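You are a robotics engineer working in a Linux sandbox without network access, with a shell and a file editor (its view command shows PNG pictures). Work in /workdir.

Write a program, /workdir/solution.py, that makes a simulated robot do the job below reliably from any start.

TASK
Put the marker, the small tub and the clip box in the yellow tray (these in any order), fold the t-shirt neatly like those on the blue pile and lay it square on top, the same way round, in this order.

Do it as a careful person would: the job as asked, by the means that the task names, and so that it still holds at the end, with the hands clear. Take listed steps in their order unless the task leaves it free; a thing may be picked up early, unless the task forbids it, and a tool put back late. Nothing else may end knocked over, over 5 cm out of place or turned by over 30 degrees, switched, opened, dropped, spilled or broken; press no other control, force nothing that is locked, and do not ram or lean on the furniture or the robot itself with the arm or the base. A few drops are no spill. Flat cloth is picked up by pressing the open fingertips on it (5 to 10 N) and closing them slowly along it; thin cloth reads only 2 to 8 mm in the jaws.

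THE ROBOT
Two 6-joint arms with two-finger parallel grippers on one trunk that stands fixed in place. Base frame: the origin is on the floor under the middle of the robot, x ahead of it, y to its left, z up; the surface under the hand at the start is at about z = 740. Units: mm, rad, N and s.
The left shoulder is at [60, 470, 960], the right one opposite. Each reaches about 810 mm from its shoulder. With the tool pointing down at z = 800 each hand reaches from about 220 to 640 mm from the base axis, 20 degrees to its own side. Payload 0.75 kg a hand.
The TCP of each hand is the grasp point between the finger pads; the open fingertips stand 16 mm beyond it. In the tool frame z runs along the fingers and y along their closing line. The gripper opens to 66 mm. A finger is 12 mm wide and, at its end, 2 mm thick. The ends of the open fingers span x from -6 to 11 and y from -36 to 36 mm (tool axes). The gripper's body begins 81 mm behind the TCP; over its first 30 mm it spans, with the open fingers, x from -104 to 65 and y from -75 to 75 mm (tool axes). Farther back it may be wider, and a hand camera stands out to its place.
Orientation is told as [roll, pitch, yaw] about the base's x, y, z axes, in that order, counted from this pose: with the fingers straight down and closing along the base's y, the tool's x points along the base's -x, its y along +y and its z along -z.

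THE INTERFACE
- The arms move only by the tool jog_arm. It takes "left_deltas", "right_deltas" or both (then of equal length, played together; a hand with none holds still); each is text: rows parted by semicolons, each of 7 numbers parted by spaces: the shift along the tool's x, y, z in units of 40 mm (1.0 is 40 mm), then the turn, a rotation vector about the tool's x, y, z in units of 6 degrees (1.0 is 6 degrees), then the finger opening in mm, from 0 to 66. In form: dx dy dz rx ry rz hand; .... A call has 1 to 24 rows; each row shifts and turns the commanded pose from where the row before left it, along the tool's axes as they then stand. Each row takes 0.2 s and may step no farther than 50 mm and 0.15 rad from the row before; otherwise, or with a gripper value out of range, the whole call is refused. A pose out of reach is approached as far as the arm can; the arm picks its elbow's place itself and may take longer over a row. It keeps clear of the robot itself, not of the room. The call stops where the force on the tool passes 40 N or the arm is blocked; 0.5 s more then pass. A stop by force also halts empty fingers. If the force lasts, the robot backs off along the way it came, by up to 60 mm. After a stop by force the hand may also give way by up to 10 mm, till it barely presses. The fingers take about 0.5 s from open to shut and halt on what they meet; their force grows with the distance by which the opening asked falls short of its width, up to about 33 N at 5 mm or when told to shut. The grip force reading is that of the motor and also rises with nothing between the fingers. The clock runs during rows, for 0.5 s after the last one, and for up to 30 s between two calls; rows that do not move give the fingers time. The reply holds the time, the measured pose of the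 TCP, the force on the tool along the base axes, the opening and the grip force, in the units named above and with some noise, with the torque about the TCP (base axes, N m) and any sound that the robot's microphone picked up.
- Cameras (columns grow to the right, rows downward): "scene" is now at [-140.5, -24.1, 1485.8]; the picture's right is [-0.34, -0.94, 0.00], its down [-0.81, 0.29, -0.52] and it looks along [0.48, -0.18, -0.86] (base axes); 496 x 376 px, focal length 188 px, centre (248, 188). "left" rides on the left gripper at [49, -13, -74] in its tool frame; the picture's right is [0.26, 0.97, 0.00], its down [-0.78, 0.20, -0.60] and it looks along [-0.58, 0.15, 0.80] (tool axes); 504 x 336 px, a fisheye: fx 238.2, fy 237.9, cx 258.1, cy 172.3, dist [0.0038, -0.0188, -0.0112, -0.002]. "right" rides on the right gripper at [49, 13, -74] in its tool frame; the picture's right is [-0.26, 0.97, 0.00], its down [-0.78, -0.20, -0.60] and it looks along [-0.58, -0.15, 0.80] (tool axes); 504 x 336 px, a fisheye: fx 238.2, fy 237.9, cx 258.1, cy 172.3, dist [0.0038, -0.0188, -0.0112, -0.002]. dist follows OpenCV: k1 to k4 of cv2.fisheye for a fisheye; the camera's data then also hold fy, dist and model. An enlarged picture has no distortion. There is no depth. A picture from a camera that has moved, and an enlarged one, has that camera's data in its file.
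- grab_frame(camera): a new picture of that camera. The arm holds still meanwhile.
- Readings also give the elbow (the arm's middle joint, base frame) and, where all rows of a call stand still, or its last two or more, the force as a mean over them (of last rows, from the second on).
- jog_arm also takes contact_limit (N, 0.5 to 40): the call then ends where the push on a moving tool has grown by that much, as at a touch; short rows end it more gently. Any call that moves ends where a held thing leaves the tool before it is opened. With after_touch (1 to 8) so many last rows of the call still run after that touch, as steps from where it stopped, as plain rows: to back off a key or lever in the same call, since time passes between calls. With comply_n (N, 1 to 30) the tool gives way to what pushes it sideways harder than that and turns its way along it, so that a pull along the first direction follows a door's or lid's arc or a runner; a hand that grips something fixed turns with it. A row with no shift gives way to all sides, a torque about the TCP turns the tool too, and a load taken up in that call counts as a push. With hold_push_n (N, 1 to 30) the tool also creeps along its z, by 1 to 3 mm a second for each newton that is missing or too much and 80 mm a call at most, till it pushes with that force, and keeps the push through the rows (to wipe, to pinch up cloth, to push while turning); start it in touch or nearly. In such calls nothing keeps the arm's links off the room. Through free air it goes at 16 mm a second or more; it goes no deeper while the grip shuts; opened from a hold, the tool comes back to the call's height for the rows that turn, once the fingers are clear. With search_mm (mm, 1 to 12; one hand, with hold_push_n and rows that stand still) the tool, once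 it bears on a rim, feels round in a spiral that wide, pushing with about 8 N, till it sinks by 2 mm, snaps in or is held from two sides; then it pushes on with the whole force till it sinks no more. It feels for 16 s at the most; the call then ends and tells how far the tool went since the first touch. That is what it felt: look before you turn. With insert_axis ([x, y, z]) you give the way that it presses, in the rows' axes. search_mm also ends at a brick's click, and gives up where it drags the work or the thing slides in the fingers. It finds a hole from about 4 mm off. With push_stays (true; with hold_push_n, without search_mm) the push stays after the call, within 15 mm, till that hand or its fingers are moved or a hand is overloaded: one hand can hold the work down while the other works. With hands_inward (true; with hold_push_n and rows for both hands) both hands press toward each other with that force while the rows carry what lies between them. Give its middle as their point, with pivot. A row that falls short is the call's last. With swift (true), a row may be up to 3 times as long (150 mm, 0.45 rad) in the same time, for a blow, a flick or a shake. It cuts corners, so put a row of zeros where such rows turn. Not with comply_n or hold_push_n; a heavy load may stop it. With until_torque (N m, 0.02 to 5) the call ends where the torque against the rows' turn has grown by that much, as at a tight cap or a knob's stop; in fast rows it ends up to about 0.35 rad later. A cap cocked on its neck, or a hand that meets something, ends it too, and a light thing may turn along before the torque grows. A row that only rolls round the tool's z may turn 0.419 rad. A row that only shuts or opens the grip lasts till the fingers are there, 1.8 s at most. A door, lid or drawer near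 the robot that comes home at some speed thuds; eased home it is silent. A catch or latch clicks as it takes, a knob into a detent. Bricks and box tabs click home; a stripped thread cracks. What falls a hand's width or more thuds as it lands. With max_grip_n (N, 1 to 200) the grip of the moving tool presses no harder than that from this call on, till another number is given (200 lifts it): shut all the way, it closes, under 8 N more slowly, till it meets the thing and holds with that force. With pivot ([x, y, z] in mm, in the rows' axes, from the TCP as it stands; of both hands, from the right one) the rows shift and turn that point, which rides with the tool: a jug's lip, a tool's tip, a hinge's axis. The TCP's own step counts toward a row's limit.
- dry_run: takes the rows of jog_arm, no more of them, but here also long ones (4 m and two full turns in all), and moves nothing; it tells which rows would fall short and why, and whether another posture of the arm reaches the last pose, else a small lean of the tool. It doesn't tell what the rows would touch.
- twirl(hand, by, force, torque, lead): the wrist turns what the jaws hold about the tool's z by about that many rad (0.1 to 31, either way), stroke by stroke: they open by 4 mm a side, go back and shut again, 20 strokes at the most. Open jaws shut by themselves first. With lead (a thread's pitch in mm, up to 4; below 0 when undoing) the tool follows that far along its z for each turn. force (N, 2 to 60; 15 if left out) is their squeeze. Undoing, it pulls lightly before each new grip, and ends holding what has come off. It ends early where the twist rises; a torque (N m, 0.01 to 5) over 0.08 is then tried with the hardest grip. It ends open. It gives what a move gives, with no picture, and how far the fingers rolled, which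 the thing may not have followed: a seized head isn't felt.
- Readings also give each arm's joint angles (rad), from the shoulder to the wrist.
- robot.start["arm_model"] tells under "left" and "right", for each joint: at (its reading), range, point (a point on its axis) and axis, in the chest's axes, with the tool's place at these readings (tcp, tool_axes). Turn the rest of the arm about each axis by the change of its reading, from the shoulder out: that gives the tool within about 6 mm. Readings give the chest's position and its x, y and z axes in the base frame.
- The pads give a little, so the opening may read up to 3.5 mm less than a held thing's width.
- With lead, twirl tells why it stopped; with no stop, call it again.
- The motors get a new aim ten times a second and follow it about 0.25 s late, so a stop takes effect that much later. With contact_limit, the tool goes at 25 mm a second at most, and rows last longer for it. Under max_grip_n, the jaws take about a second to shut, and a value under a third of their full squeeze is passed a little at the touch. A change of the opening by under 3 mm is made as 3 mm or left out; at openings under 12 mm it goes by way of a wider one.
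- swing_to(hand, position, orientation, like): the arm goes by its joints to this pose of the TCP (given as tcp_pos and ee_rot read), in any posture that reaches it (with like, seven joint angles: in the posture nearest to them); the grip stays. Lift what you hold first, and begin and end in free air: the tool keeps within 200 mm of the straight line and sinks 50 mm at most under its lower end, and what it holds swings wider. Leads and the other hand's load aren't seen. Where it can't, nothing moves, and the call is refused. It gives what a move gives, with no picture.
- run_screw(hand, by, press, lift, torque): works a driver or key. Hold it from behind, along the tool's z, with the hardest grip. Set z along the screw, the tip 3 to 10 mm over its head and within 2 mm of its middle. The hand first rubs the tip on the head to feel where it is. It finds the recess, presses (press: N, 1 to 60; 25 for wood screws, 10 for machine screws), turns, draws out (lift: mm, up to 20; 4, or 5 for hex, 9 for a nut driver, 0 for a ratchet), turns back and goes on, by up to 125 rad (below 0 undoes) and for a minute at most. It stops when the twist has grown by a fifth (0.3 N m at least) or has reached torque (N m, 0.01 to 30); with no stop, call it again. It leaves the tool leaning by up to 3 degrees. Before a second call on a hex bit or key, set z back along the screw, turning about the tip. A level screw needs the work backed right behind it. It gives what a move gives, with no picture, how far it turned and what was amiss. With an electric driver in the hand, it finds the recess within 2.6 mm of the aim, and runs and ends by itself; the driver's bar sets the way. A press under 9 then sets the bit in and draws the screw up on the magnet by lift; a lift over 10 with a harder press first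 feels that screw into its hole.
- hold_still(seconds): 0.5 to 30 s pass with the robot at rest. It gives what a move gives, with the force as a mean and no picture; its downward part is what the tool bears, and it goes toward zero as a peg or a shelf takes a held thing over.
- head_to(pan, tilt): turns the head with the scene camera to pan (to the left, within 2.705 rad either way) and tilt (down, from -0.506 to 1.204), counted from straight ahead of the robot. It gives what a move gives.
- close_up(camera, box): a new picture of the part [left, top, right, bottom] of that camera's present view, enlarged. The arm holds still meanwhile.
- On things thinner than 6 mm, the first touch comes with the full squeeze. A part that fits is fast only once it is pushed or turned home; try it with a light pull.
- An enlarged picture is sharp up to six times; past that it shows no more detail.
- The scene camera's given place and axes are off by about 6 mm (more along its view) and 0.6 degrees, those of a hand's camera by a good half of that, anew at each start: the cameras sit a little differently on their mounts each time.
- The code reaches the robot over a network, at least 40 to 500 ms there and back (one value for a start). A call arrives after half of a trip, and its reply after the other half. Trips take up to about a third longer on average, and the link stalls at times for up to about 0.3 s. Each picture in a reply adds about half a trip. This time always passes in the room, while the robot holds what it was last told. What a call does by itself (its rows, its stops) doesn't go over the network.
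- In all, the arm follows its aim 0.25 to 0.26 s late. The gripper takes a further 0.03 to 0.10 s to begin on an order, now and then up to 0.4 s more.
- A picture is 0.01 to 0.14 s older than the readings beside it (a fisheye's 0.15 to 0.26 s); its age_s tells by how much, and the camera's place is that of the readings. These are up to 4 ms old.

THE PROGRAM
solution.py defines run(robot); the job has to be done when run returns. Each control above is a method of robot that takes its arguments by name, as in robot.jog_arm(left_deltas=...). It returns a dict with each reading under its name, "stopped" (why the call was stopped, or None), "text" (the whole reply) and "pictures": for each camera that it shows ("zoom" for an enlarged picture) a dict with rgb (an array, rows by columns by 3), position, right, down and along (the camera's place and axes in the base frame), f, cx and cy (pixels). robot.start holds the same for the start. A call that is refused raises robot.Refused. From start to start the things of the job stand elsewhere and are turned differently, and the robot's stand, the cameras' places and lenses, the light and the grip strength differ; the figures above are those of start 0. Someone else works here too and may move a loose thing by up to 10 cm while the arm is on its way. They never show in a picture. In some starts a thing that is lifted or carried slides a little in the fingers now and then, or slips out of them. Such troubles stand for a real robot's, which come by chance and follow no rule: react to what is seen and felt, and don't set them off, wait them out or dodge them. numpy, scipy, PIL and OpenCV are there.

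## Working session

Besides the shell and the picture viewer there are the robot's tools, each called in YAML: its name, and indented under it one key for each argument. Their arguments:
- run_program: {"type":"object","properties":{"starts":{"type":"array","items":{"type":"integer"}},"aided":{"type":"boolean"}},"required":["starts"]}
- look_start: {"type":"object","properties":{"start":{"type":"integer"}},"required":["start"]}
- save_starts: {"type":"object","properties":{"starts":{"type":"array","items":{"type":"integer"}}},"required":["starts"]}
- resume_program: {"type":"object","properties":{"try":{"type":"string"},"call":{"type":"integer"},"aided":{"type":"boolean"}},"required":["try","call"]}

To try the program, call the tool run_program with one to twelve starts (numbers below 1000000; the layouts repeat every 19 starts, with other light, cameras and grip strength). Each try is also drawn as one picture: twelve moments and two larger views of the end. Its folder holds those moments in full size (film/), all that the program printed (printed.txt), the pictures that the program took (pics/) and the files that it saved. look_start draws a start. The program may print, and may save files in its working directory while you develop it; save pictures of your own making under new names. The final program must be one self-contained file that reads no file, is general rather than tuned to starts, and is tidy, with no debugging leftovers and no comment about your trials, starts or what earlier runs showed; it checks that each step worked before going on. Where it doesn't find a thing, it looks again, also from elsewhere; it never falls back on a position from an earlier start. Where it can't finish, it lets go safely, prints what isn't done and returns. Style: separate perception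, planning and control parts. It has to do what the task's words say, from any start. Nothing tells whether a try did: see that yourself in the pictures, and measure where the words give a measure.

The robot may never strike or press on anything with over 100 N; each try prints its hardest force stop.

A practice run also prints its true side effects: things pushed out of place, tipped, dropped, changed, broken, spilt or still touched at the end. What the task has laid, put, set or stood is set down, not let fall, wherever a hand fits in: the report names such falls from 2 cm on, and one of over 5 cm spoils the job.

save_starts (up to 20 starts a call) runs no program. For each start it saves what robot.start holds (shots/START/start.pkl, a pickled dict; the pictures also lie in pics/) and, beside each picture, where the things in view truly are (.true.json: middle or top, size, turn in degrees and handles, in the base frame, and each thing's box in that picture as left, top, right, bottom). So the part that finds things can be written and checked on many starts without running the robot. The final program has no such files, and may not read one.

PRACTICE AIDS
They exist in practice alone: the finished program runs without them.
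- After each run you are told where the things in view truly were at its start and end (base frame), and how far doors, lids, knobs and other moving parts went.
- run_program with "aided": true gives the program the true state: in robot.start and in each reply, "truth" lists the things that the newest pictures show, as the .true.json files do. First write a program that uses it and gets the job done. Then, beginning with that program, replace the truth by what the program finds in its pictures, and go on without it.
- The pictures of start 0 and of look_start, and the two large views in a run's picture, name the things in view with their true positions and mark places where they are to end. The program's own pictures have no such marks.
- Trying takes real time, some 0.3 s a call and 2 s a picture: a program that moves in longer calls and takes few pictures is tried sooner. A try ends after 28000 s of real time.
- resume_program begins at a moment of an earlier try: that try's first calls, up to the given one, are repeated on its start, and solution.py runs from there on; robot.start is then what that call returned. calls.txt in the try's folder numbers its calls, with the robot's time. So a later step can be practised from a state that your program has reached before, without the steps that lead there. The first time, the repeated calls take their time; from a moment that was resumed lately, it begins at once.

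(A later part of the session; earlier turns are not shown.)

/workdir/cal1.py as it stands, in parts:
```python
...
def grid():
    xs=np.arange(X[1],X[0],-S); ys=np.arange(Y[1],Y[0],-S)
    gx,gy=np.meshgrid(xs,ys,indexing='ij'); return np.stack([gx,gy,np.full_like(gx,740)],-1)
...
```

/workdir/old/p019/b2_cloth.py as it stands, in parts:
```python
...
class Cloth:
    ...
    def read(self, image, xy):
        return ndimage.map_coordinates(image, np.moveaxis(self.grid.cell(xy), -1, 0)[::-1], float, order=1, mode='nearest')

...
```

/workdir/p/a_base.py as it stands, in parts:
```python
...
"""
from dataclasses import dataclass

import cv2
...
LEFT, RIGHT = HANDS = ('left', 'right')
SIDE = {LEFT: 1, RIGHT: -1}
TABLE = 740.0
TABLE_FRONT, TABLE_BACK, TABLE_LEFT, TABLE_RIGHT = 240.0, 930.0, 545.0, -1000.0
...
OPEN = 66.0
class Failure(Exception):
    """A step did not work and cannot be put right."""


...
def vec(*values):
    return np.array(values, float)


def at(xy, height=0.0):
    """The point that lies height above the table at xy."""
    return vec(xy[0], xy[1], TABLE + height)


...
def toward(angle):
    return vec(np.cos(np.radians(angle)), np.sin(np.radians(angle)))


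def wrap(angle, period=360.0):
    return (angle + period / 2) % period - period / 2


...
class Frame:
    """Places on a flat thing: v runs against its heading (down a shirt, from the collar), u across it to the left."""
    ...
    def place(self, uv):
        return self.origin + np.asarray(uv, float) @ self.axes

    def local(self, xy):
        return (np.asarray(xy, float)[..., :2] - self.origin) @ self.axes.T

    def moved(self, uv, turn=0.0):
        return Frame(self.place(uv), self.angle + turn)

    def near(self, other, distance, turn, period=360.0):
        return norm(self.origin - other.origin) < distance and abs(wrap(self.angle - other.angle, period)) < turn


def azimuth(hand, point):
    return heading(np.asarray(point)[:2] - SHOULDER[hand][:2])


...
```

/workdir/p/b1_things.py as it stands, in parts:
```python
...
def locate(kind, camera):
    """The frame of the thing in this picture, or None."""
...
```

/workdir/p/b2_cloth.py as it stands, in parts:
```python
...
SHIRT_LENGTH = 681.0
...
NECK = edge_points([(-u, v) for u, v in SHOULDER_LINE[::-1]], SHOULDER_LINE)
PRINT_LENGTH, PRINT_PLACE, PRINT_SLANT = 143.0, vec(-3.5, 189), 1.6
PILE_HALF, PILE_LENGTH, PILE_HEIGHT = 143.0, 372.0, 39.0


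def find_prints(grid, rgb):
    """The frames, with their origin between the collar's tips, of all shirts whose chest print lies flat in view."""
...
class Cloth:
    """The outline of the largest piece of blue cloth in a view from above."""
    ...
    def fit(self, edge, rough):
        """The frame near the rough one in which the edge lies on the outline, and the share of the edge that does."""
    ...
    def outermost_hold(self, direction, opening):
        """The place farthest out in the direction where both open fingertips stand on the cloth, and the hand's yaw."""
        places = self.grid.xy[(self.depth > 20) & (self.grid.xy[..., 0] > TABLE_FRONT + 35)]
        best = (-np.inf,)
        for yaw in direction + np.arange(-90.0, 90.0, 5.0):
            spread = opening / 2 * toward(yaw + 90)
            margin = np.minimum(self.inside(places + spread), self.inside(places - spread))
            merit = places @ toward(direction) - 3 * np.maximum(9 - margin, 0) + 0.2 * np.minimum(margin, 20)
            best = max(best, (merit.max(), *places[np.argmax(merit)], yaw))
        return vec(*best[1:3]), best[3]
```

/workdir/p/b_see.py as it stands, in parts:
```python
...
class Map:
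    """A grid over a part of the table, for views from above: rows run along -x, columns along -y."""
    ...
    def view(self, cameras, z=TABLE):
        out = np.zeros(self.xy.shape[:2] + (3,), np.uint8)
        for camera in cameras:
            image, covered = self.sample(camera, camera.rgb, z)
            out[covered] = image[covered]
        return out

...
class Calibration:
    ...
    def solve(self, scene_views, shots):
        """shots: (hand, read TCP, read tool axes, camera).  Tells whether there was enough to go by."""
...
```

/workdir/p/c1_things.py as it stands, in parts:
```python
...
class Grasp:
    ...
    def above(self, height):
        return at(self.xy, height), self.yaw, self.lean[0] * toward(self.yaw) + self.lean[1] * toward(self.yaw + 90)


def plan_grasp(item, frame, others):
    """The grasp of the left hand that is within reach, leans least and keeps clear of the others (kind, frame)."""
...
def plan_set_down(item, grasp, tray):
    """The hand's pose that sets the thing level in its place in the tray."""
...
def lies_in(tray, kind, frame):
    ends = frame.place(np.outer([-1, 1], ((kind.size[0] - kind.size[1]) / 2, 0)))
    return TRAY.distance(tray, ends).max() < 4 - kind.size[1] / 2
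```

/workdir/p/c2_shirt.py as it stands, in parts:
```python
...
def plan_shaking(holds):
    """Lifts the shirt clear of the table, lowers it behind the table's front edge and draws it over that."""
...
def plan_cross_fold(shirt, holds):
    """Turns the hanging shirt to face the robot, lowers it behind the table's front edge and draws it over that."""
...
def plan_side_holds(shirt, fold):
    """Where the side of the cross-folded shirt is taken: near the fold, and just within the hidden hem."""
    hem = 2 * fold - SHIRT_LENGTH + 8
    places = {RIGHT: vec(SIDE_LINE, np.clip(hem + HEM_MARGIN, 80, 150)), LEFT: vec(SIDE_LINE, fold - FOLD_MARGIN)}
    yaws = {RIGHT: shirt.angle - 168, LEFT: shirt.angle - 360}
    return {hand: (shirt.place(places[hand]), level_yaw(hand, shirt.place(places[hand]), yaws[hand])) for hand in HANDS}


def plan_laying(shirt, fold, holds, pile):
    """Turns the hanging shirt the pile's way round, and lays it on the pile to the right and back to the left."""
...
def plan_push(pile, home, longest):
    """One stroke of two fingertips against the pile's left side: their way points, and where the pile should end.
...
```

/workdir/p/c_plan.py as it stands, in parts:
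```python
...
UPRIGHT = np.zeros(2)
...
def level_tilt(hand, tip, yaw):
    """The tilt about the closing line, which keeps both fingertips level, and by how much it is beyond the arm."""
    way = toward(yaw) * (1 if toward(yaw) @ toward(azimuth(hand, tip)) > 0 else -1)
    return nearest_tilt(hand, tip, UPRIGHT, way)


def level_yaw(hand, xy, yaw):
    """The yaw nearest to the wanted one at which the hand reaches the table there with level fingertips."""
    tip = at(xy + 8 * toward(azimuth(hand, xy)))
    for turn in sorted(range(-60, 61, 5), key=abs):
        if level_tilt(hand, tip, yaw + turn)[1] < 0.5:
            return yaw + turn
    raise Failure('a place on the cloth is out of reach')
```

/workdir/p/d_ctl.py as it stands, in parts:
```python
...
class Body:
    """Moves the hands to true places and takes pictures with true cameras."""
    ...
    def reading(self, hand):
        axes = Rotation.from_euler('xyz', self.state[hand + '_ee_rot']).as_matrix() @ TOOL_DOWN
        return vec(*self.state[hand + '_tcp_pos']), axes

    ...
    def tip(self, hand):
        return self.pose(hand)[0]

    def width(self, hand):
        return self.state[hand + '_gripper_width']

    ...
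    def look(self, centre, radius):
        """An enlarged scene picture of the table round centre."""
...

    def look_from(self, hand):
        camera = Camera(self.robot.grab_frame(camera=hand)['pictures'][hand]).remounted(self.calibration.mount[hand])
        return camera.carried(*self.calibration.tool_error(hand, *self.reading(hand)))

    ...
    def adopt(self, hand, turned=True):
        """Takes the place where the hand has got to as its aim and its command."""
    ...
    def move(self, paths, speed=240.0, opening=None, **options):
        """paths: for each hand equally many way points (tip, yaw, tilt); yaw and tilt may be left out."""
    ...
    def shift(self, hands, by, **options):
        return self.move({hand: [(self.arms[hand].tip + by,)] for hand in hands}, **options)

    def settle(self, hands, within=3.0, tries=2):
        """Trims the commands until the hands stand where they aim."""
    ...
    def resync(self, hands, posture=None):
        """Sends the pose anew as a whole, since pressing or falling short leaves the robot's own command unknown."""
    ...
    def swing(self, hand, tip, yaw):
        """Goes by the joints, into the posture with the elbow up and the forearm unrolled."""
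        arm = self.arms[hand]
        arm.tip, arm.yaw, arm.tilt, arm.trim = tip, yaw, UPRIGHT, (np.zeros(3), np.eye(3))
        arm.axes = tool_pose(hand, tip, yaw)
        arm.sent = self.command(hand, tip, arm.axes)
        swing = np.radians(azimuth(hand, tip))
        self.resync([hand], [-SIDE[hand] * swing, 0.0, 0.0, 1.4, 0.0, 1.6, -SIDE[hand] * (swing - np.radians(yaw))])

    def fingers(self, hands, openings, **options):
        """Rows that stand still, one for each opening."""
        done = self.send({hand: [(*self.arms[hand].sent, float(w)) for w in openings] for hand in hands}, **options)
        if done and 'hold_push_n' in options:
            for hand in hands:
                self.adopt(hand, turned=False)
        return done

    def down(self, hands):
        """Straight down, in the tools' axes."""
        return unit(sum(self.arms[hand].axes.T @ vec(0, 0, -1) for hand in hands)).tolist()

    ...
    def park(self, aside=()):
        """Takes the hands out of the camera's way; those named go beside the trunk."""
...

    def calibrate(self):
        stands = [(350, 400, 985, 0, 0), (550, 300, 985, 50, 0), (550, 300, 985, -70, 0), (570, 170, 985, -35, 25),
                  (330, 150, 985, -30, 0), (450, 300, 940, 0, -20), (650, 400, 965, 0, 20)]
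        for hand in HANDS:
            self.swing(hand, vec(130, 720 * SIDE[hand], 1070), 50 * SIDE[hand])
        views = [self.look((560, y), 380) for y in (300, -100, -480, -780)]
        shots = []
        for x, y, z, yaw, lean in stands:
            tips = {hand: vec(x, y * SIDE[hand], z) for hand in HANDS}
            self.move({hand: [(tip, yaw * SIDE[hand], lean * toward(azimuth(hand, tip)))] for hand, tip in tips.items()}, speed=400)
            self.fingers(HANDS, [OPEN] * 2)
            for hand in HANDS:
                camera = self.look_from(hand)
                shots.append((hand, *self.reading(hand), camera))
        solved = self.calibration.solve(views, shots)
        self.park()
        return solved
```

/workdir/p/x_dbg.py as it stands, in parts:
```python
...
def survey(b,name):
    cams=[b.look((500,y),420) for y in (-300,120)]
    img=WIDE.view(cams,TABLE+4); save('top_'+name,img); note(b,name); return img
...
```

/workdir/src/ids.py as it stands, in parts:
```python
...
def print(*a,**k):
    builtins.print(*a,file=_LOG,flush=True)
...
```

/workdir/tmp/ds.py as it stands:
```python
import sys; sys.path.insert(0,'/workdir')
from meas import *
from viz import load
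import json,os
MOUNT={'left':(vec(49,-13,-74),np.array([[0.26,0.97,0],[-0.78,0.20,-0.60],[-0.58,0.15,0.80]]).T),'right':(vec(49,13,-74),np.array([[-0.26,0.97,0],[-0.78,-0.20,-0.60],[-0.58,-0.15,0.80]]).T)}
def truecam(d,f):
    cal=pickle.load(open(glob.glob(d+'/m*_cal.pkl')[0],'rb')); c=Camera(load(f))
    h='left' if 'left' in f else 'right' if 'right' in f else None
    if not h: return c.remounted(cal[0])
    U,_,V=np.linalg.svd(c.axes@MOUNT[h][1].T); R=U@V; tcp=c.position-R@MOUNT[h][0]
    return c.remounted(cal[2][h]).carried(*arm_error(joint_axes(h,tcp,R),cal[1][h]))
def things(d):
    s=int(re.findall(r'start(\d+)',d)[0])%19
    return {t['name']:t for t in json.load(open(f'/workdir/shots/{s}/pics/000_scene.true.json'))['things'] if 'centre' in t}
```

```bash
cd /workdir && python3 - <<'E'
s=open('p/d_ctl.py').read()
s=s.replace('''        swing = np.radians(azimuth(hand, tip))
        self.resync([hand], [-SIDE[hand] * swing, 0.0, 0.0, 1.4, 0.0, 1.6, -SIDE[hand] * (swing - np.radians(yaw))])
''','''        self.resync([hand], [float(-SIDE[hand] * np.radians(azimuth(hand, tip))), 0.0, 0.0, 1.4, 0.0, 1.6, 0.0])
''')
open('p/d_ctl.py','w').write(s)
E
cat > p/e_steps.py <<'E'


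# ---------------------------------------------------------------- control: the tray and the small things

class Tidying:
    """Fills the tray, and slides it out of the shirt's way and back."""

    def __init__(self, body):
        self.body = body
        self.home = None

    def find(self, kind, near=(520, 180), radius=450):
        """Looks with the scene camera, then with the hands out of its way, then with the left hand's camera."""
        body = self.body
        frame = locate(kind, body.look(near, radius))
        if frame:
            return frame
        body.shift([LEFT], vec(0, 0, max(TABLE + 150 - body.tip(LEFT)[2], 0)))
        body.park(aside=[LEFT])
        for xy in ((480, 200), (700, 380), (650, -50)):
            frame = frame or locate(kind, body.look(xy, 400))
        for xy in ((420, 250), (600, 300), (600, 100), (420, 50)):
            if not frame:
                body.move({LEFT: [(at(xy, 260), -30, UPRIGHT)]}, speed=400)
                frame = locate(kind, body.look_from(LEFT))
        if not frame:
            raise Failure(f'the {kind.name} is not to be seen')
        return frame

    def hover(self, item, frame, others):
        """Follows the thing from above until it has lain still for two looks; gives the grasp."""
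        body, still = self.body, 0
        grasp = plan_grasp(item, frame, others)
        body.move({LEFT: [grasp.above(160)]}, speed=500, opening=item.opening)
        for _ in range(12):
            body.move({LEFT: [grasp.above(80)]})
            body.settle([LEFT], within=4)
            seen = locate(item.kind, body.look_from(LEFT)) or self.find(item.kind)
            still = still + 1 if seen.near(frame, 4 if still else 10, 180 if item.kind is TUB else 8, 180) else 0
            if not still:
                grasp = plan_grasp(item, seen, others)
            else:
                grasp = replace(grasp, xy=grasp.xy + seen.origin - frame.origin)
            frame = seen
            if still == 2:
                return grasp
        raise Failure(f'the {item.kind.name} does not lie still')

    def holds(self, item):
        return abs(self.body.width(LEFT) - item.width) < 7

    def put_in(self, item, frame, others):
        """One try; whether it worked shows at the next look."""
        body = self.body
        grasp = self.hover(item, frame, others)
        if body.move({LEFT: [grasp.above(55), grasp.above(item.height)]}, speed=100):
            body.fingers([LEFT], [0], max_grip_n=15)
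        height = body.tip(LEFT)[2] - TABLE
        if self.holds(item) and body.move({LEFT: [grasp.above(height + 80)]}, speed=150):
            goal = plan_set_down(item, grasp, self.find(TRAY))
            if self.holds(item) and body.move({LEFT: [goal.above(height + 75)]}, speed=200) and self.holds(item):
                body.move({LEFT: [goal.above(height + 40)]})
                body.settle([LEFT])
                body.move({LEFT: [goal.above(height + TRAY_FLOOR - 2)]}, speed=60)
        self.release()

    def release(self):
        body = self.body
        body.fingers([LEFT], [min(body.width(LEFT) + 14, OPEN)] * 2)
        arm = body.arms[LEFT]
        body.move({LEFT: [(arm.tip - 25 * arm.axes[:, 2],), (at(arm.tip - 25 * arm.axes[:, 2], 140),)]})
        body.park()

    def fill(self):
        for rounds_left in range(7, -1, -1):
            camera = self.body.look((520, 180), 450)
            places = {kind: locate(kind, camera) or self.find(kind) for kind in (TRAY, TUB, BOX, MARKER)}
            outside = [item for item in ITEMS if not lies_in(places[TRAY], item.kind, places[item.kind])]
            if not outside:
                return
            if rounds_left:
                frame = places.pop(outside[0].kind)
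                self.put_in(outside[0], frame, places.items())
        raise Failure(f'the {outside[0].kind.name} could not be put in the tray')

    def slide(self, goal):
        """Takes the tray by its left wall and slides it to the goal."""
        body = self.body
        for tries_left in range(4, -1, -1):
            tray = self.find(TRAY, self.find(TRAY).origin, 250)
            if tray.near(goal, 12, 5, 180):
                return
            if not tries_left:
                raise Failure('the tray does not go to its place')
            yaw = wrap(tray.angle - 45, 180) + 45
            handle = Frame(tray.origin, yaw).place(TRAY_HANDLE)
            body.move({LEFT: [(at(handle, 130), yaw, UPRIGHT)]}, speed=400, opening=30)
            body.move({LEFT: [(at(handle, 60),)]})
            body.settle([LEFT])
            if body.move({LEFT: [(at(handle, 12),)]}, speed=100):
                body.fingers([LEFT], [0], max_grip_n=200)
                if 1 < body.width(LEFT) < 7:
                    body.move({LEFT: [(at(goal.place(TRAY_HANDLE), 14), goal.angle)]}, speed=120)
                    body.settle([LEFT], within=5, tries=1)
            self.release()

    def clear_away(self):
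        self.home = self.find(TRAY)
        self.slide(TRAY_ASIDE)

    def put_back(self):
        if self.home:
            self.slide(self.home)


# ---------------------------------------------------------------- control: the pile

class Pile:
    """Keeps track of the pile by the print on top of it, draws it between the hands and pushes it back."""

    def __init__(self, body):
        self.body = body
        self.home = self.frame = None
        self.print_height, self.from_print = PILE_HEIGHT - 5, ((0, PILE_LENGTH / 2), 0.0)

    def prints(self, cameras):
        return find_prints(TABLE_MAP, TABLE_MAP.view(cameras, TABLE + self.print_height))

    def candidates(self, cameras):
        frames = [frame.moved(*self.from_print) for frame in self.prints(cameras)]
        return [frame for frame in frames if abs(wrap(frame.angle)) < 60]

    def find(self, near=None):
        """The pile's frame, with its origin in the middle."""
        body = self.body
        body.park(aside=[RIGHT] if near is None or near[1] < -400 else [])
        found = [] if near is None else self.candidates([body.look(near, 320)])
        if not found:
            body.park(aside=HANDS)
            found = self.candidates(body.survey())
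        if not found:
            raise Failure('the pile is not to be seen')
        self.frame = min(found, key=lambda frame: frame.origin[1])
        self.home = self.home or self.frame
        return self.frame

    def covered_by(self, shirt, height):
        """From now on the pile is known by the print of the shirt that lies on it."""
        self.print_height, self.from_print = height, (shirt.local(self.frame.origin), self.frame.angle - shirt.angle)

    def footprint(self, margin):
        return np.all(abs(self.frame.local(TABLE_MAP.xy)) < vec(PILE_HALF, PILE_LENGTH / 2) + margin, -1)

    def draw(self, goal, grips):
        """Presses the fingertips on its top at grips (u, v) and moves them."""
        body, hands = self.body, list(grips)
        places = {hand: self.frame.place(grip) for hand, grip in grips.items()}
        yaws = {hand: azimuth(hand, xy) if len(hands) > 1 else 20 for hand, xy in places.items()}
        body.move({hand: [(at(xy, 170), yaws[hand], level_tilt(hand, at(xy, PILE_HEIGHT), yaws[hand])[0])]
                   for hand, xy in places.items()}, speed=500, opening=20 if len(hands) > 1 else OPEN)
        body.move({hand: [(at(xy, PILE_HEIGHT + 26),)] for hand, xy in places.items()})
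        body.settle(hands)
        body.move({hand: [(at(xy, PILE_HEIGHT - 1),)] for hand, xy in places.items()}, speed=100)
        body.fingers(hands, [body.arms[hands[0]].opening] * 4, hold_push_n=8, insert_axis=body.down(hands))
        if all(abs(body.tip(hand)[2] - TABLE - PILE_HEIGHT) < 12 for hand in hands):
            body.move({hand: [(at(goal.place(grip), body.arms[hand].tip[2] - TABLE), yaws[hand] + goal.angle - self.frame.angle)]
                       for hand, grip in grips.items()}, speed=120, hold_push_n=8, insert_axis=body.down(hands))
        for hand in hands:
            body.adopt(hand, turned=False)
        body.shift(hands, vec(0, 0, 120))
        body.resync(hands)

    def fetch(self):
        self.find()
        for tries in range(5):
            if self.frame.near(PILE_BETWEEN, *((15, 5) if tries < 2 else (25, 8))):
                return
            if tries < 4:
                within_reach = self.frame.near(PILE_BETWEEN, 70, 45)
                self.draw(PILE_BETWEEN, {LEFT: (90, 110), RIGHT: (-60, -70)} if within_reach else {RIGHT: (106, 45)})
                self.find(PILE_BETWEEN.origin)
        raise Failure('the pile does not come between the hands')

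    def push(self, hand, path):
        body = self.body

        def pose(frame, back, height):
            return at(frame.place((back, 0)), height), frame.angle - 90, -28 * frame.axes[0]

        body.move({hand: [pose(path[0], 50, 180)]}, speed=500, opening=OPEN)
        body.move({hand: [pose(path[0], 42, 45)]})
        body.settle([hand], within=4)
        if body.move({hand: [pose(path[0], 40, 10)]}, speed=100):
            body.settle([hand], tries=1)
            body.move({hand: [pose(frame, 2, 10) for frame in path]}, speed=110)
        arm = body.arms[hand]
        body.move({hand: [(arm.tip + vec(*path[-1].axes[0] * 30, 8),), (arm.tip + vec(*path[-1].axes[0] * 45, 180),)]})

    def put_back(self):
        if not self.home:
            return
        self.find(self.frame.origin)
        for _ in range(6):
            left_of_home = self.home.local(self.frame.origin)[0]
            if left_of_home < 12:
                break
            hand = LEFT if self.frame.origin[1] > -215 else RIGHT
            path, end = plan_push(self.frame, self.home, self.frame.origin[1] + 270 if hand == LEFT else 1000)
            self.push(hand, path)
            self.find(end.origin)
        if not self.frame.near(self.home, 40, 22):
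            raise Failure('the pile is not back in its place')


# ---------------------------------------------------------------- control: the shirt

class Folding:
    """Shakes the shirt out, folds it across and lays it on the pile."""

    def __init__(self, body, pile):
        self.body, self.pile = body, pile

    def see(self, height, angle=None):
        """The cloth, and the shirt's frame if it lies face up and smooth with its collar toward about that angle."""
        body = self.body
        body.park()
        rgb = TABLE_MAP.view([body.look((500, y), 420) for y in (-300, 250)], TABLE + height)
        cloth = Cloth(TABLE_MAP, rgb, self.pile.footprint(25))
        for rough in find_prints(TABLE_MAP, rgb) if angle else []:
            if abs(wrap(rough.angle - angle)) < 35:
                shirt, share = cloth.fit(NECK, Frame(rough.origin, angle + wrap(rough.angle - angle)))
                if share > 0.5:
                    return cloth, shirt
        return cloth, None

    def pinch(self, holds, enough, onward=None, clear=28):
        """Pinches the cloth up at holds (xy, yaw).  A hand that gets less than enough between its fingers tries again,
        by onward farther on.  Gives the holds as they were taken."""
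        body, holds, hands = self.body, dict(holds), list(holds)
        opening, push = 56, 10
        body.move({hand: [(at(xy, 130), yaw, level_tilt(hand, at(xy), yaw)[0])] for hand, (xy, yaw) in holds.items()},
                  speed=500, opening=opening)
        for tries_left in (2, 1, 0):
            body.move({hand: [(at(holds[hand][0], clear),)] for hand in hands}, opening=opening)
            body.settle(hands)
            body.move({hand: [(at(holds[hand][0], 2),)] for hand in hands}, speed=100)
            pressing = dict(hold_push_n=push, insert_axis=body.down(hands))
            for _ in range(3):
                before = {hand: body.tip(hand)[2] for hand in hands}
                body.fingers(hands, [opening] * 3, **pressing)
                if all(body.state[hand + '_force'][2] > 0.6 * push or before[hand] - body.tip(hand)[2] < 1.5 for hand in hands):
                    break
            body.fingers(hands, [0, 0], max_grip_n=200, **pressing)
            body.shift(hands, vec(0, 0, 55), speed=80)
            body.resync(hands)
            hands = [hand for hand in hands if body.width(hand) < enough[hand]]
            if not hands or not tries_left:
                break
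            opening, push = 62, 12
            body.fingers(hands, [opening] * 2)
            for hand in hands:
                holds[hand] = holds[hand][0] + (onward or {}).get(hand, 0), holds[hand][1]
        self.check_hold()
        return holds

    def check_hold(self):
        if min(self.body.width(hand) for hand in HANDS) < 1.2:
            raise Mishap('the t-shirt is not in both hands')

    def carry(self, paths, speed):
        done = self.body.move(paths, speed=speed)
        self.check_hold()
        if not done:
            raise Mishap('the hands were stopped with the t-shirt')

    def let_go(self, opening, away=(0, 0)):
        body = self.body
        body.fingers(HANDS, [opening] * 2)
        body.move({hand: [(body.arms[hand].tip + vec(*away, 50),), (body.arms[hand].tip + vec(*away, 70) * 2,)] for hand in HANDS},
                  speed=200)

    def put_down(self):
        """Lays whatever the hands still hold on the table."""
        body = self.body
        for hand in HANDS:
            if body.width(hand) < 1.2:
                body.fingers([hand], [40])
                body.shift([hand], vec(0, 0, max(TABLE + 200 - body.tip(hand)[2], 0)))
        holding = [hand for hand in HANDS if body.arms[hand].opening == 0]
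        if holding:
            middle = np.mean([body.tip(hand) for hand in holding], 0)
            body.shift(holding, vec(np.clip(middle[0], 450, 520) - middle[0], 0, 0))
            floor = 90 if self.pile.frame and self.pile.frame.origin[1] > -450 else 40
            body.shift(holding, vec(0, 0, TABLE + floor - min(body.tip(hand)[2] for hand in holding)), speed=150)
            body.fingers(holding, [40] * 2)
            body.shift(holding, vec(0, 0, 140))

    def shake_out(self):
        cloth, _ = self.see(4)
        holds = {hand: cloth.outermost_hold(HOLD_DIRECTIONS[hand], 56) for hand in HANDS}
        holds = self.pinch({hand: (xy, level_yaw(hand, xy, yaw - 180)) for hand, (xy, yaw) in holds.items()},
                           {LEFT: 1.5, RIGHT: 1.5}, clear=35)
        for paths, speed in zip(plan_shaking(holds), (400, 240, 240)):
            self.carry(paths, speed)
        self.let_go(40, (-8, 0))
        cloth, shirt = self.see(4, 100)
        if not shirt or np.median(cloth.end(shirt, [(u, 100) for u in (-75, 0, 75)], (0, 1))) < SHIRT_LENGTH - 170:
            raise Mishap('the t-shirt does not lie open')
        return shirt

    def fold_across(self, shirt):
        places = {hand: shirt.place(CROSS_HOLDS[hand]) for hand in HANDS}
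        holds = self.pinch({hand: (xy, level_yaw(hand, xy, shirt.angle - 90)) for hand, xy in places.items()}, {LEFT: 2.8, RIGHT: 2.8})
        turn, draw = plan_cross_fold(shirt, holds)
        self.carry(turn, 220)
        self.body.fingers(HANDS, [0] * 2)
        self.carry(draw, 170)
        self.let_go(22)
        self.see_folded()

    def see_folded(self):
        """The frame of the cross-folded shirt and its length."""
        cloth, shirt = self.see(12, 180)
        if shirt:
            fold = 200 + np.median(cloth.end(shirt, [(u, 200) for u in range(-100, 101, 25)], (0, 1)))
            if abs(fold - PILE_LENGTH) < 50:
                return shirt, fold
        raise Mishap('the t-shirt is not folded across')

    def lay_on_pile(self):
        body, pile = self.body, self.pile
        shirt, fold = self.see_folded()
        holds = self.pinch(plan_side_holds(shirt, fold), {LEFT: 2.6, RIGHT: 5.0}, {RIGHT: 18 * shirt.axes[1]})
        turn, lay = plan_laying(shirt, fold, holds, pile.frame)
        self.carry(turn, 200)
        body.fingers(HANDS, [0] * 3)
        self.carry(lay, 155)
        self.let_go(22, 10 * pile.frame.axes[0])
        body.park()
        height = PILE_HEIGHT + 20
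        rgb = TABLE_MAP.view([body.look(at(pile.frame.origin, height), 320)], TABLE + height)
        for laid in find_prints(TABLE_MAP, rgb):
            pile.covered_by(laid, height)
            if pile.frame.near(laid.moved((0, PILE_LENGTH / 2)), 30, 10):
                return
        raise Failure('the t-shirt does not lie square on the pile')

    def run(self):
        for tries_left in (2, 1, 0):
            try:
                self.fold_across(self.shake_out())
                break
            except Mishap:
                if not tries_left:
                    raise
                self.put_down()
        self.pile.fetch()
        self.lay_on_pile()


# ---------------------------------------------------------------- control: the job

def run(robot):
    body = Body(robot)
    tidying, pile = Tidying(body), Pile(body)
    folding = Folding(body, pile)

    def attempt(what, *steps):
        try:
            for step in steps:
                step()
            return True
        except (Failure, robot.Refused) as trouble:
            print(f'Not done: {what} ({trouble}).')
            with suppress(Failure, robot.Refused):
                folding.put_down()
                body.park()
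            return False

    if attempt('the three things are not all in the tray, and the t-shirt is not folded', body.calibrate, tidying.fill):
        attempt('the t-shirt is not folded neatly on the pile', pile.find, tidying.clear_away, folding.run)
        attempt('the pile is not where it stood', pile.put_back)
        attempt('the filled tray is not where it stood', tidying.put_back, tidying.fill)
E
python3 - <<'E'
s=open('p/a_base.py').read()
s=s.replace("from dataclasses import dataclass\n","from contextlib import suppress\nfrom dataclasses import dataclass, replace\n")
s=s.replace('''    """A step did not work and cannot be put right."""
''','''    """A step did not work."""


class Mishap(Failure):
    """The shirt did not behave; beginning anew with it may help."""
''')
open('p/a_base.py','w').write(s)
s=open('p/b2_cloth.py').read()
s=s.replace("PILE_HALF, PILE_LENGTH, PILE_HEIGHT = 143.0, 372.0, 39.0\n","PILE_HALF, PILE_LENGTH, PILE_HEIGHT = 143.0, 372.0, 39.0\nTABLE_MAP = Map((170, TABLE_BACK), (TABLE_RIGHT, TABLE_LEFT + 25), 1.25)\n")
s=s.replace("merit = places @ toward(direction) - 3 * np.maximum(9 - margin, 0) + 0.2 * np.minimum(margin, 20)","merit = places @ toward(direction) + 1.1 * np.minimum(margin, 16)")
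s=s.replace("places = self.grid.xy[(self.depth > 20) & (self.grid.xy[..., 0] > TABLE_FRONT + 35)]","places = self.grid.xy[(self.depth > 20) & (self.depth < 60) & (self.grid.xy[..., 0] > TABLE_FRONT + 35)]")
open('p/b2_cloth.py','w').write(s)
s=open('p/d_ctl.py').read()
s=s.replace('''    def look_from(self''','''    def survey(self):
        return [self.look((560, y), 380) for y in (300, -100, -480, -780)]

    def look_from(self''')
a=s.index('    def calibrate')
s=s[:a]+'''    def calibrate(self):
        """Looks at the table with all three cameras; the stands are (x, y, z, yaw, lean) of the left hand."""
        stands = [(350, 400, 985, 0, 0), (550, 300, 985, 50, 0), (550, 300, 985, -70, 0), (570, 170, 985, -35, 25),
                  (330, 150, 985, -30, 0), (450, 300, 940, 0, -20), (650, 400, 965, 0, 20)]
        for hand in HANDS:
            self.swing(hand, vec(130, 720 * SIDE[hand], 1070), 50 * SIDE[hand])
        views, shots = self.survey(), []
        for lower in (0, 40):
            for x, y, z, yaw, lean in stands:
                tips = {hand: vec(x, y * SIDE[hand], z - lower) for hand in HANDS}
                self.move({hand: [(tip, yaw * SIDE[hand], lean * toward(azimuth(hand, tip)))] for hand, tip in tips.items()}, speed=400)
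                self.fingers(HANDS, [OPEN] * 2)
                shots += [(hand, *self.reading(hand), self.look_from(hand)) for hand in HANDS]
            if self.calibration.solve(views, shots):
                return self.park()
        raise Failure('the cameras do not agree on where the table is')
'''
open('p/d_ctl.py','w').write(s)
E
cat > tmp/t3.py <<'E'
import sys,time; sys.path.insert(0,'/workdir/tmp')
from ds import *
np.set_printoptions(precision=1,suppress=True,linewidth=200)
G=TABLE_MAP
for k,d in enumerate(sorted(glob.glob('runs/019_*'))):
    cams=[truecam(d,d+f'/pics/00{k}_zoom.png') for k in (6,8,7)]; t=time.time()
    c=Cloth(G,G.view(cams,744),G.xy[...,1]<-520)
    print(d[9:],c.outermost_hold(140,56),c.outermost_hold(185,56),round(time.time()-t,2))
E
python3 tmp/t3.py
```

```text
start0 (array([416.2, -22.5]), np.float64(155.0)) (array([ 328.8, -402.5]), np.float64(165.0)) 0.6
start10 (array([420. , -17.5]), np.float64(145.0)) (array([ 327.5, -402.5]), np.float64(165.0)) 0.49
start11 (array([422.5, -18.8]), np.float64(145.0)) (array([ 332.5, -402.5]), np.float64(150.0)) 0.46
start12 (array([420. , -18.8]), np.float64(130.0)) (array([ 328.8, -403.8]), np.float64(150.0)) 0.5
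start13 (array([422.5, -18.8]), np.float64(145.0)) (array([ 332.5, -403.8]), np.float64(165.0)) 0.51
start16 (array([420., -15.]), np.float64(135.0)) (array([ 328.8, -401.2]), np.float64(150.0)) 0.48
start2 (array([418.8, -15. ]), np.float64(145.0)) (array([ 326.2, -401.2]), np.float64(150.0)) 0.49
start3 (array([422.5, -15. ]), np.float64(130.0)) (array([ 330. , -398.8]), np.float64(165.0)) 0.51
start4 (array([422.5, -17.5]), np.float64(130.0)) (array([ 330. , -401.2]), np.float64(165.0)) 0.55
start6 (array([421.2, -18.8]), np.float64(145.0)) (array([ 327.5, -402.5]), np.float64(165.0)) 0.56
start7 (array([421.2, -15. ]), np.float64(130.0)) (array([ 330. , -401.2]), np.float64(165.0)) 0.53
start9 (array([421.2, -17.5]), np.float64(145.0)) (array([ 332.5, -403.8]), np.float64(165.0)) 0.53
```

```bash
cd /workdir; ls; ls p; cat mk.sh; wc -l p/*.py; cat p/a_base.py
```

```text
big.py
cal0.py
cal1.py
cal2.py
cal3.py
cal4.py
cal5.py
cal6.py
fake.py
meas.py
mk.sh
mkres.py
mock.py
ms.py
multi.py
old
p
pics
pics.py
pz.py
runs
sag.py
shots
solution.py
src
start0
tcl.py
tmp
viz.py
a_base.py
b1_things.py
b2_cloth.py
b_see.py
c1_things.py
c2_shirt.py
c_plan.py
d_ctl.py
e_steps.py
x1.py
x2.py
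x3.py
x4.py
x5.py
x6.py
x_dbg.py
x_lib.py
x_res.py
#!/bin/bash
cd /workdir/p; cat "$@" > ../solution.py; python3 -c "import ast;ast.parse(open('../solution.py').read())"
  138 p/a_base.py
   59 p/b1_things.py
   84 p/b2_cloth.py
  203 p/b_see.py
   73 p/c1_things.py
   86 p/c2_shirt.py
   53 p/c_plan.py
  234 p/d_ctl.py
  383 p/e_steps.py
   17 p/x1.py
   43 p/x2.py
   91 p/x3.py
   70 p/x4.py
   22 p/x5.py
  108 p/x6.py
   74 p/x_dbg.py
   61 p/x_lib.py
    1 p/x_res.py
 1800 total
"""Puts three small things in a tray, folds a t-shirt and lays it on the pile.

Units are mm and degrees, in the base frame.  A hand's place is that of its fingertips.
"""
from contextlib import suppress
from dataclasses import dataclass, replace

import cv2
import numpy as np
from scipy import ndimage
from scipy.optimize import least_squares
from scipy.spatial.transform import Rotation

LEFT, RIGHT = HANDS = ('left', 'right')
SIDE = {LEFT: 1, RIGHT: -1}
TABLE = 740.0
TABLE_FRONT, TABLE_BACK, TABLE_LEFT, TABLE_RIGHT = 240.0, 930.0, 545.0, -1000.0

UPPER_ARM, FOREARM, WRIST_TO_TCP, TCP_TO_TIP = 305.9, 300.0, 200.0, 16.0
UPPER_ARM_BEND = 0.1974
SHOULDER = {hand: np.array([60.0, 470.0 * SIDE[hand], 960.0]) for hand in HANDS}
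TOOL_DOWN = np.diag([-1.0, 1.0, -1.0])
OPEN = 66.0


class Failure(Exception):
    """A step did not work."""


class Mishap(Failure):
    """The shirt did not behave; beginning anew with it may help."""


# ---------------------------------------------------------------- geometry

def vec(*values):
    return np.array(values, float)


def at(xy, height=0.0):
    """The point that lies height above the table at xy."""
    return vec(xy[0], xy[1], TABLE + height)


def norm(v):
    return np.linalg.norm(v, axis=-1)


def unit(v):
    return v / (norm(v) + 1e-9)


def limited(v, most):
    return v * min(1.0, most / (norm(v) + 1e-9))


def heading(v):
    return np.degrees(np.arctan2(v[1], v[0]))


def toward(angle):
    return vec(np.cos(np.radians(angle)), np.sin(np.radians(angle)))


def wrap(angle, period=360.0):
    return (angle + period / 2) % period - period / 2


def spin(rotvec):
    """The matrix of a rotation vector given in degrees."""
    return Rotation.from_rotvec(np.radians(rotvec)).as_matrix()


def spin_of(matrix):
    return np.degrees(Rotation.from_matrix(matrix).as_rotvec())


def main_axis(points):
    """The middle of the points, the heading along which they spread most, and their length that way."""
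    middle = points.mean(0)
    way = np.linalg.eigh(np.cov(points.T))[1][:, 1]
    return middle, heading(way), np.ptp(points @ way)


class Frame:
    """Places on a flat thing: v runs against its heading (down a shirt, from the collar), u across it to the left."""

    def __init__(self, origin, angle):
        self.origin, self.angle = np.asarray(origin, float), angle
        self.axes = np.array([toward(angle + 90), -toward(angle)])

    def place(self, uv):
        return self.origin + np.asarray(uv, float) @ self.axes

    def local(self, xy):
        return (np.asarray(xy, float)[..., :2] - self.origin) @ self.axes.T

    def moved(self, uv, turn=0.0):
        return Frame(self.place(uv), self.angle + turn)

    def near(self, other, distance, turn, period=360.0):
        return norm(self.origin - other.origin) < distance and abs(wrap(self.angle - other.angle, period)) < turn


def azimuth(hand, point):
    return heading(np.asarray(point)[:2] - SHOULDER[hand][:2])


def arm_angles(hand, wrist):
    """Distance of the wrist from the shoulder, the shoulder's angle and the forearm's direction."""
    offset = wrist - SHOULDER[hand]
    radius, distance = norm(offset[..., :2]), norm(offset)
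    span = np.clip(distance, 20.0, UPPER_ARM + FOREARM - 0.1)
    slope = np.arctan2(radius, offset[..., 2])
    at_shoulder = np.arccos((UPPER_ARM ** 2 + span ** 2 - FOREARM ** 2) / (2 * UPPER_ARM * span))
    at_wrist = np.arccos((FOREARM ** 2 + span ** 2 - UPPER_ARM ** 2) / (2 * FOREARM * span))
    level = np.sin(slope + at_wrist) / np.maximum(radius, 1.0)
    forearm = np.stack([offset[..., 0] * level, offset[..., 1] * level, np.cos(slope + at_wrist)], -1)
    return distance, slope - at_shoulder - UPPER_ARM_BEND, forearm


def joint_axes(hand, tcp, axes):
    """Direction and a point of each of the six joint axes, from the shoulder out."""
    wrist = tcp - WRIST_TO_TCP * axes[:, 2]
    forearm = arm_angles(hand, wrist)[2]
    across = vec(*toward(azimuth(hand, wrist) + 90), 0)
    return [(vec(0, 0, 1), SHOULDER[hand]), (across, SHOULDER[hand]), (across, wrist - FOREARM * forearm),
            (forearm, wrist), (unit(np.cross(forearm, axes[:, 2])), wrist), (axes[:, 2], wrist)]


def arm_error(joints, error):
    """The motion (matrix, shift) from the read to the true tool, for six joint offsets and a shift."""
    matrix, shift = np.eye(3), error[6:9].copy()
    for turn, (_, point) in zip(spin([axis * offset for (axis, _), offset in zip(joints, error)]), joints):
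        shift += matrix @ (point - turn @ point)
        matrix = matrix @ turn
    return matrix, shift
```

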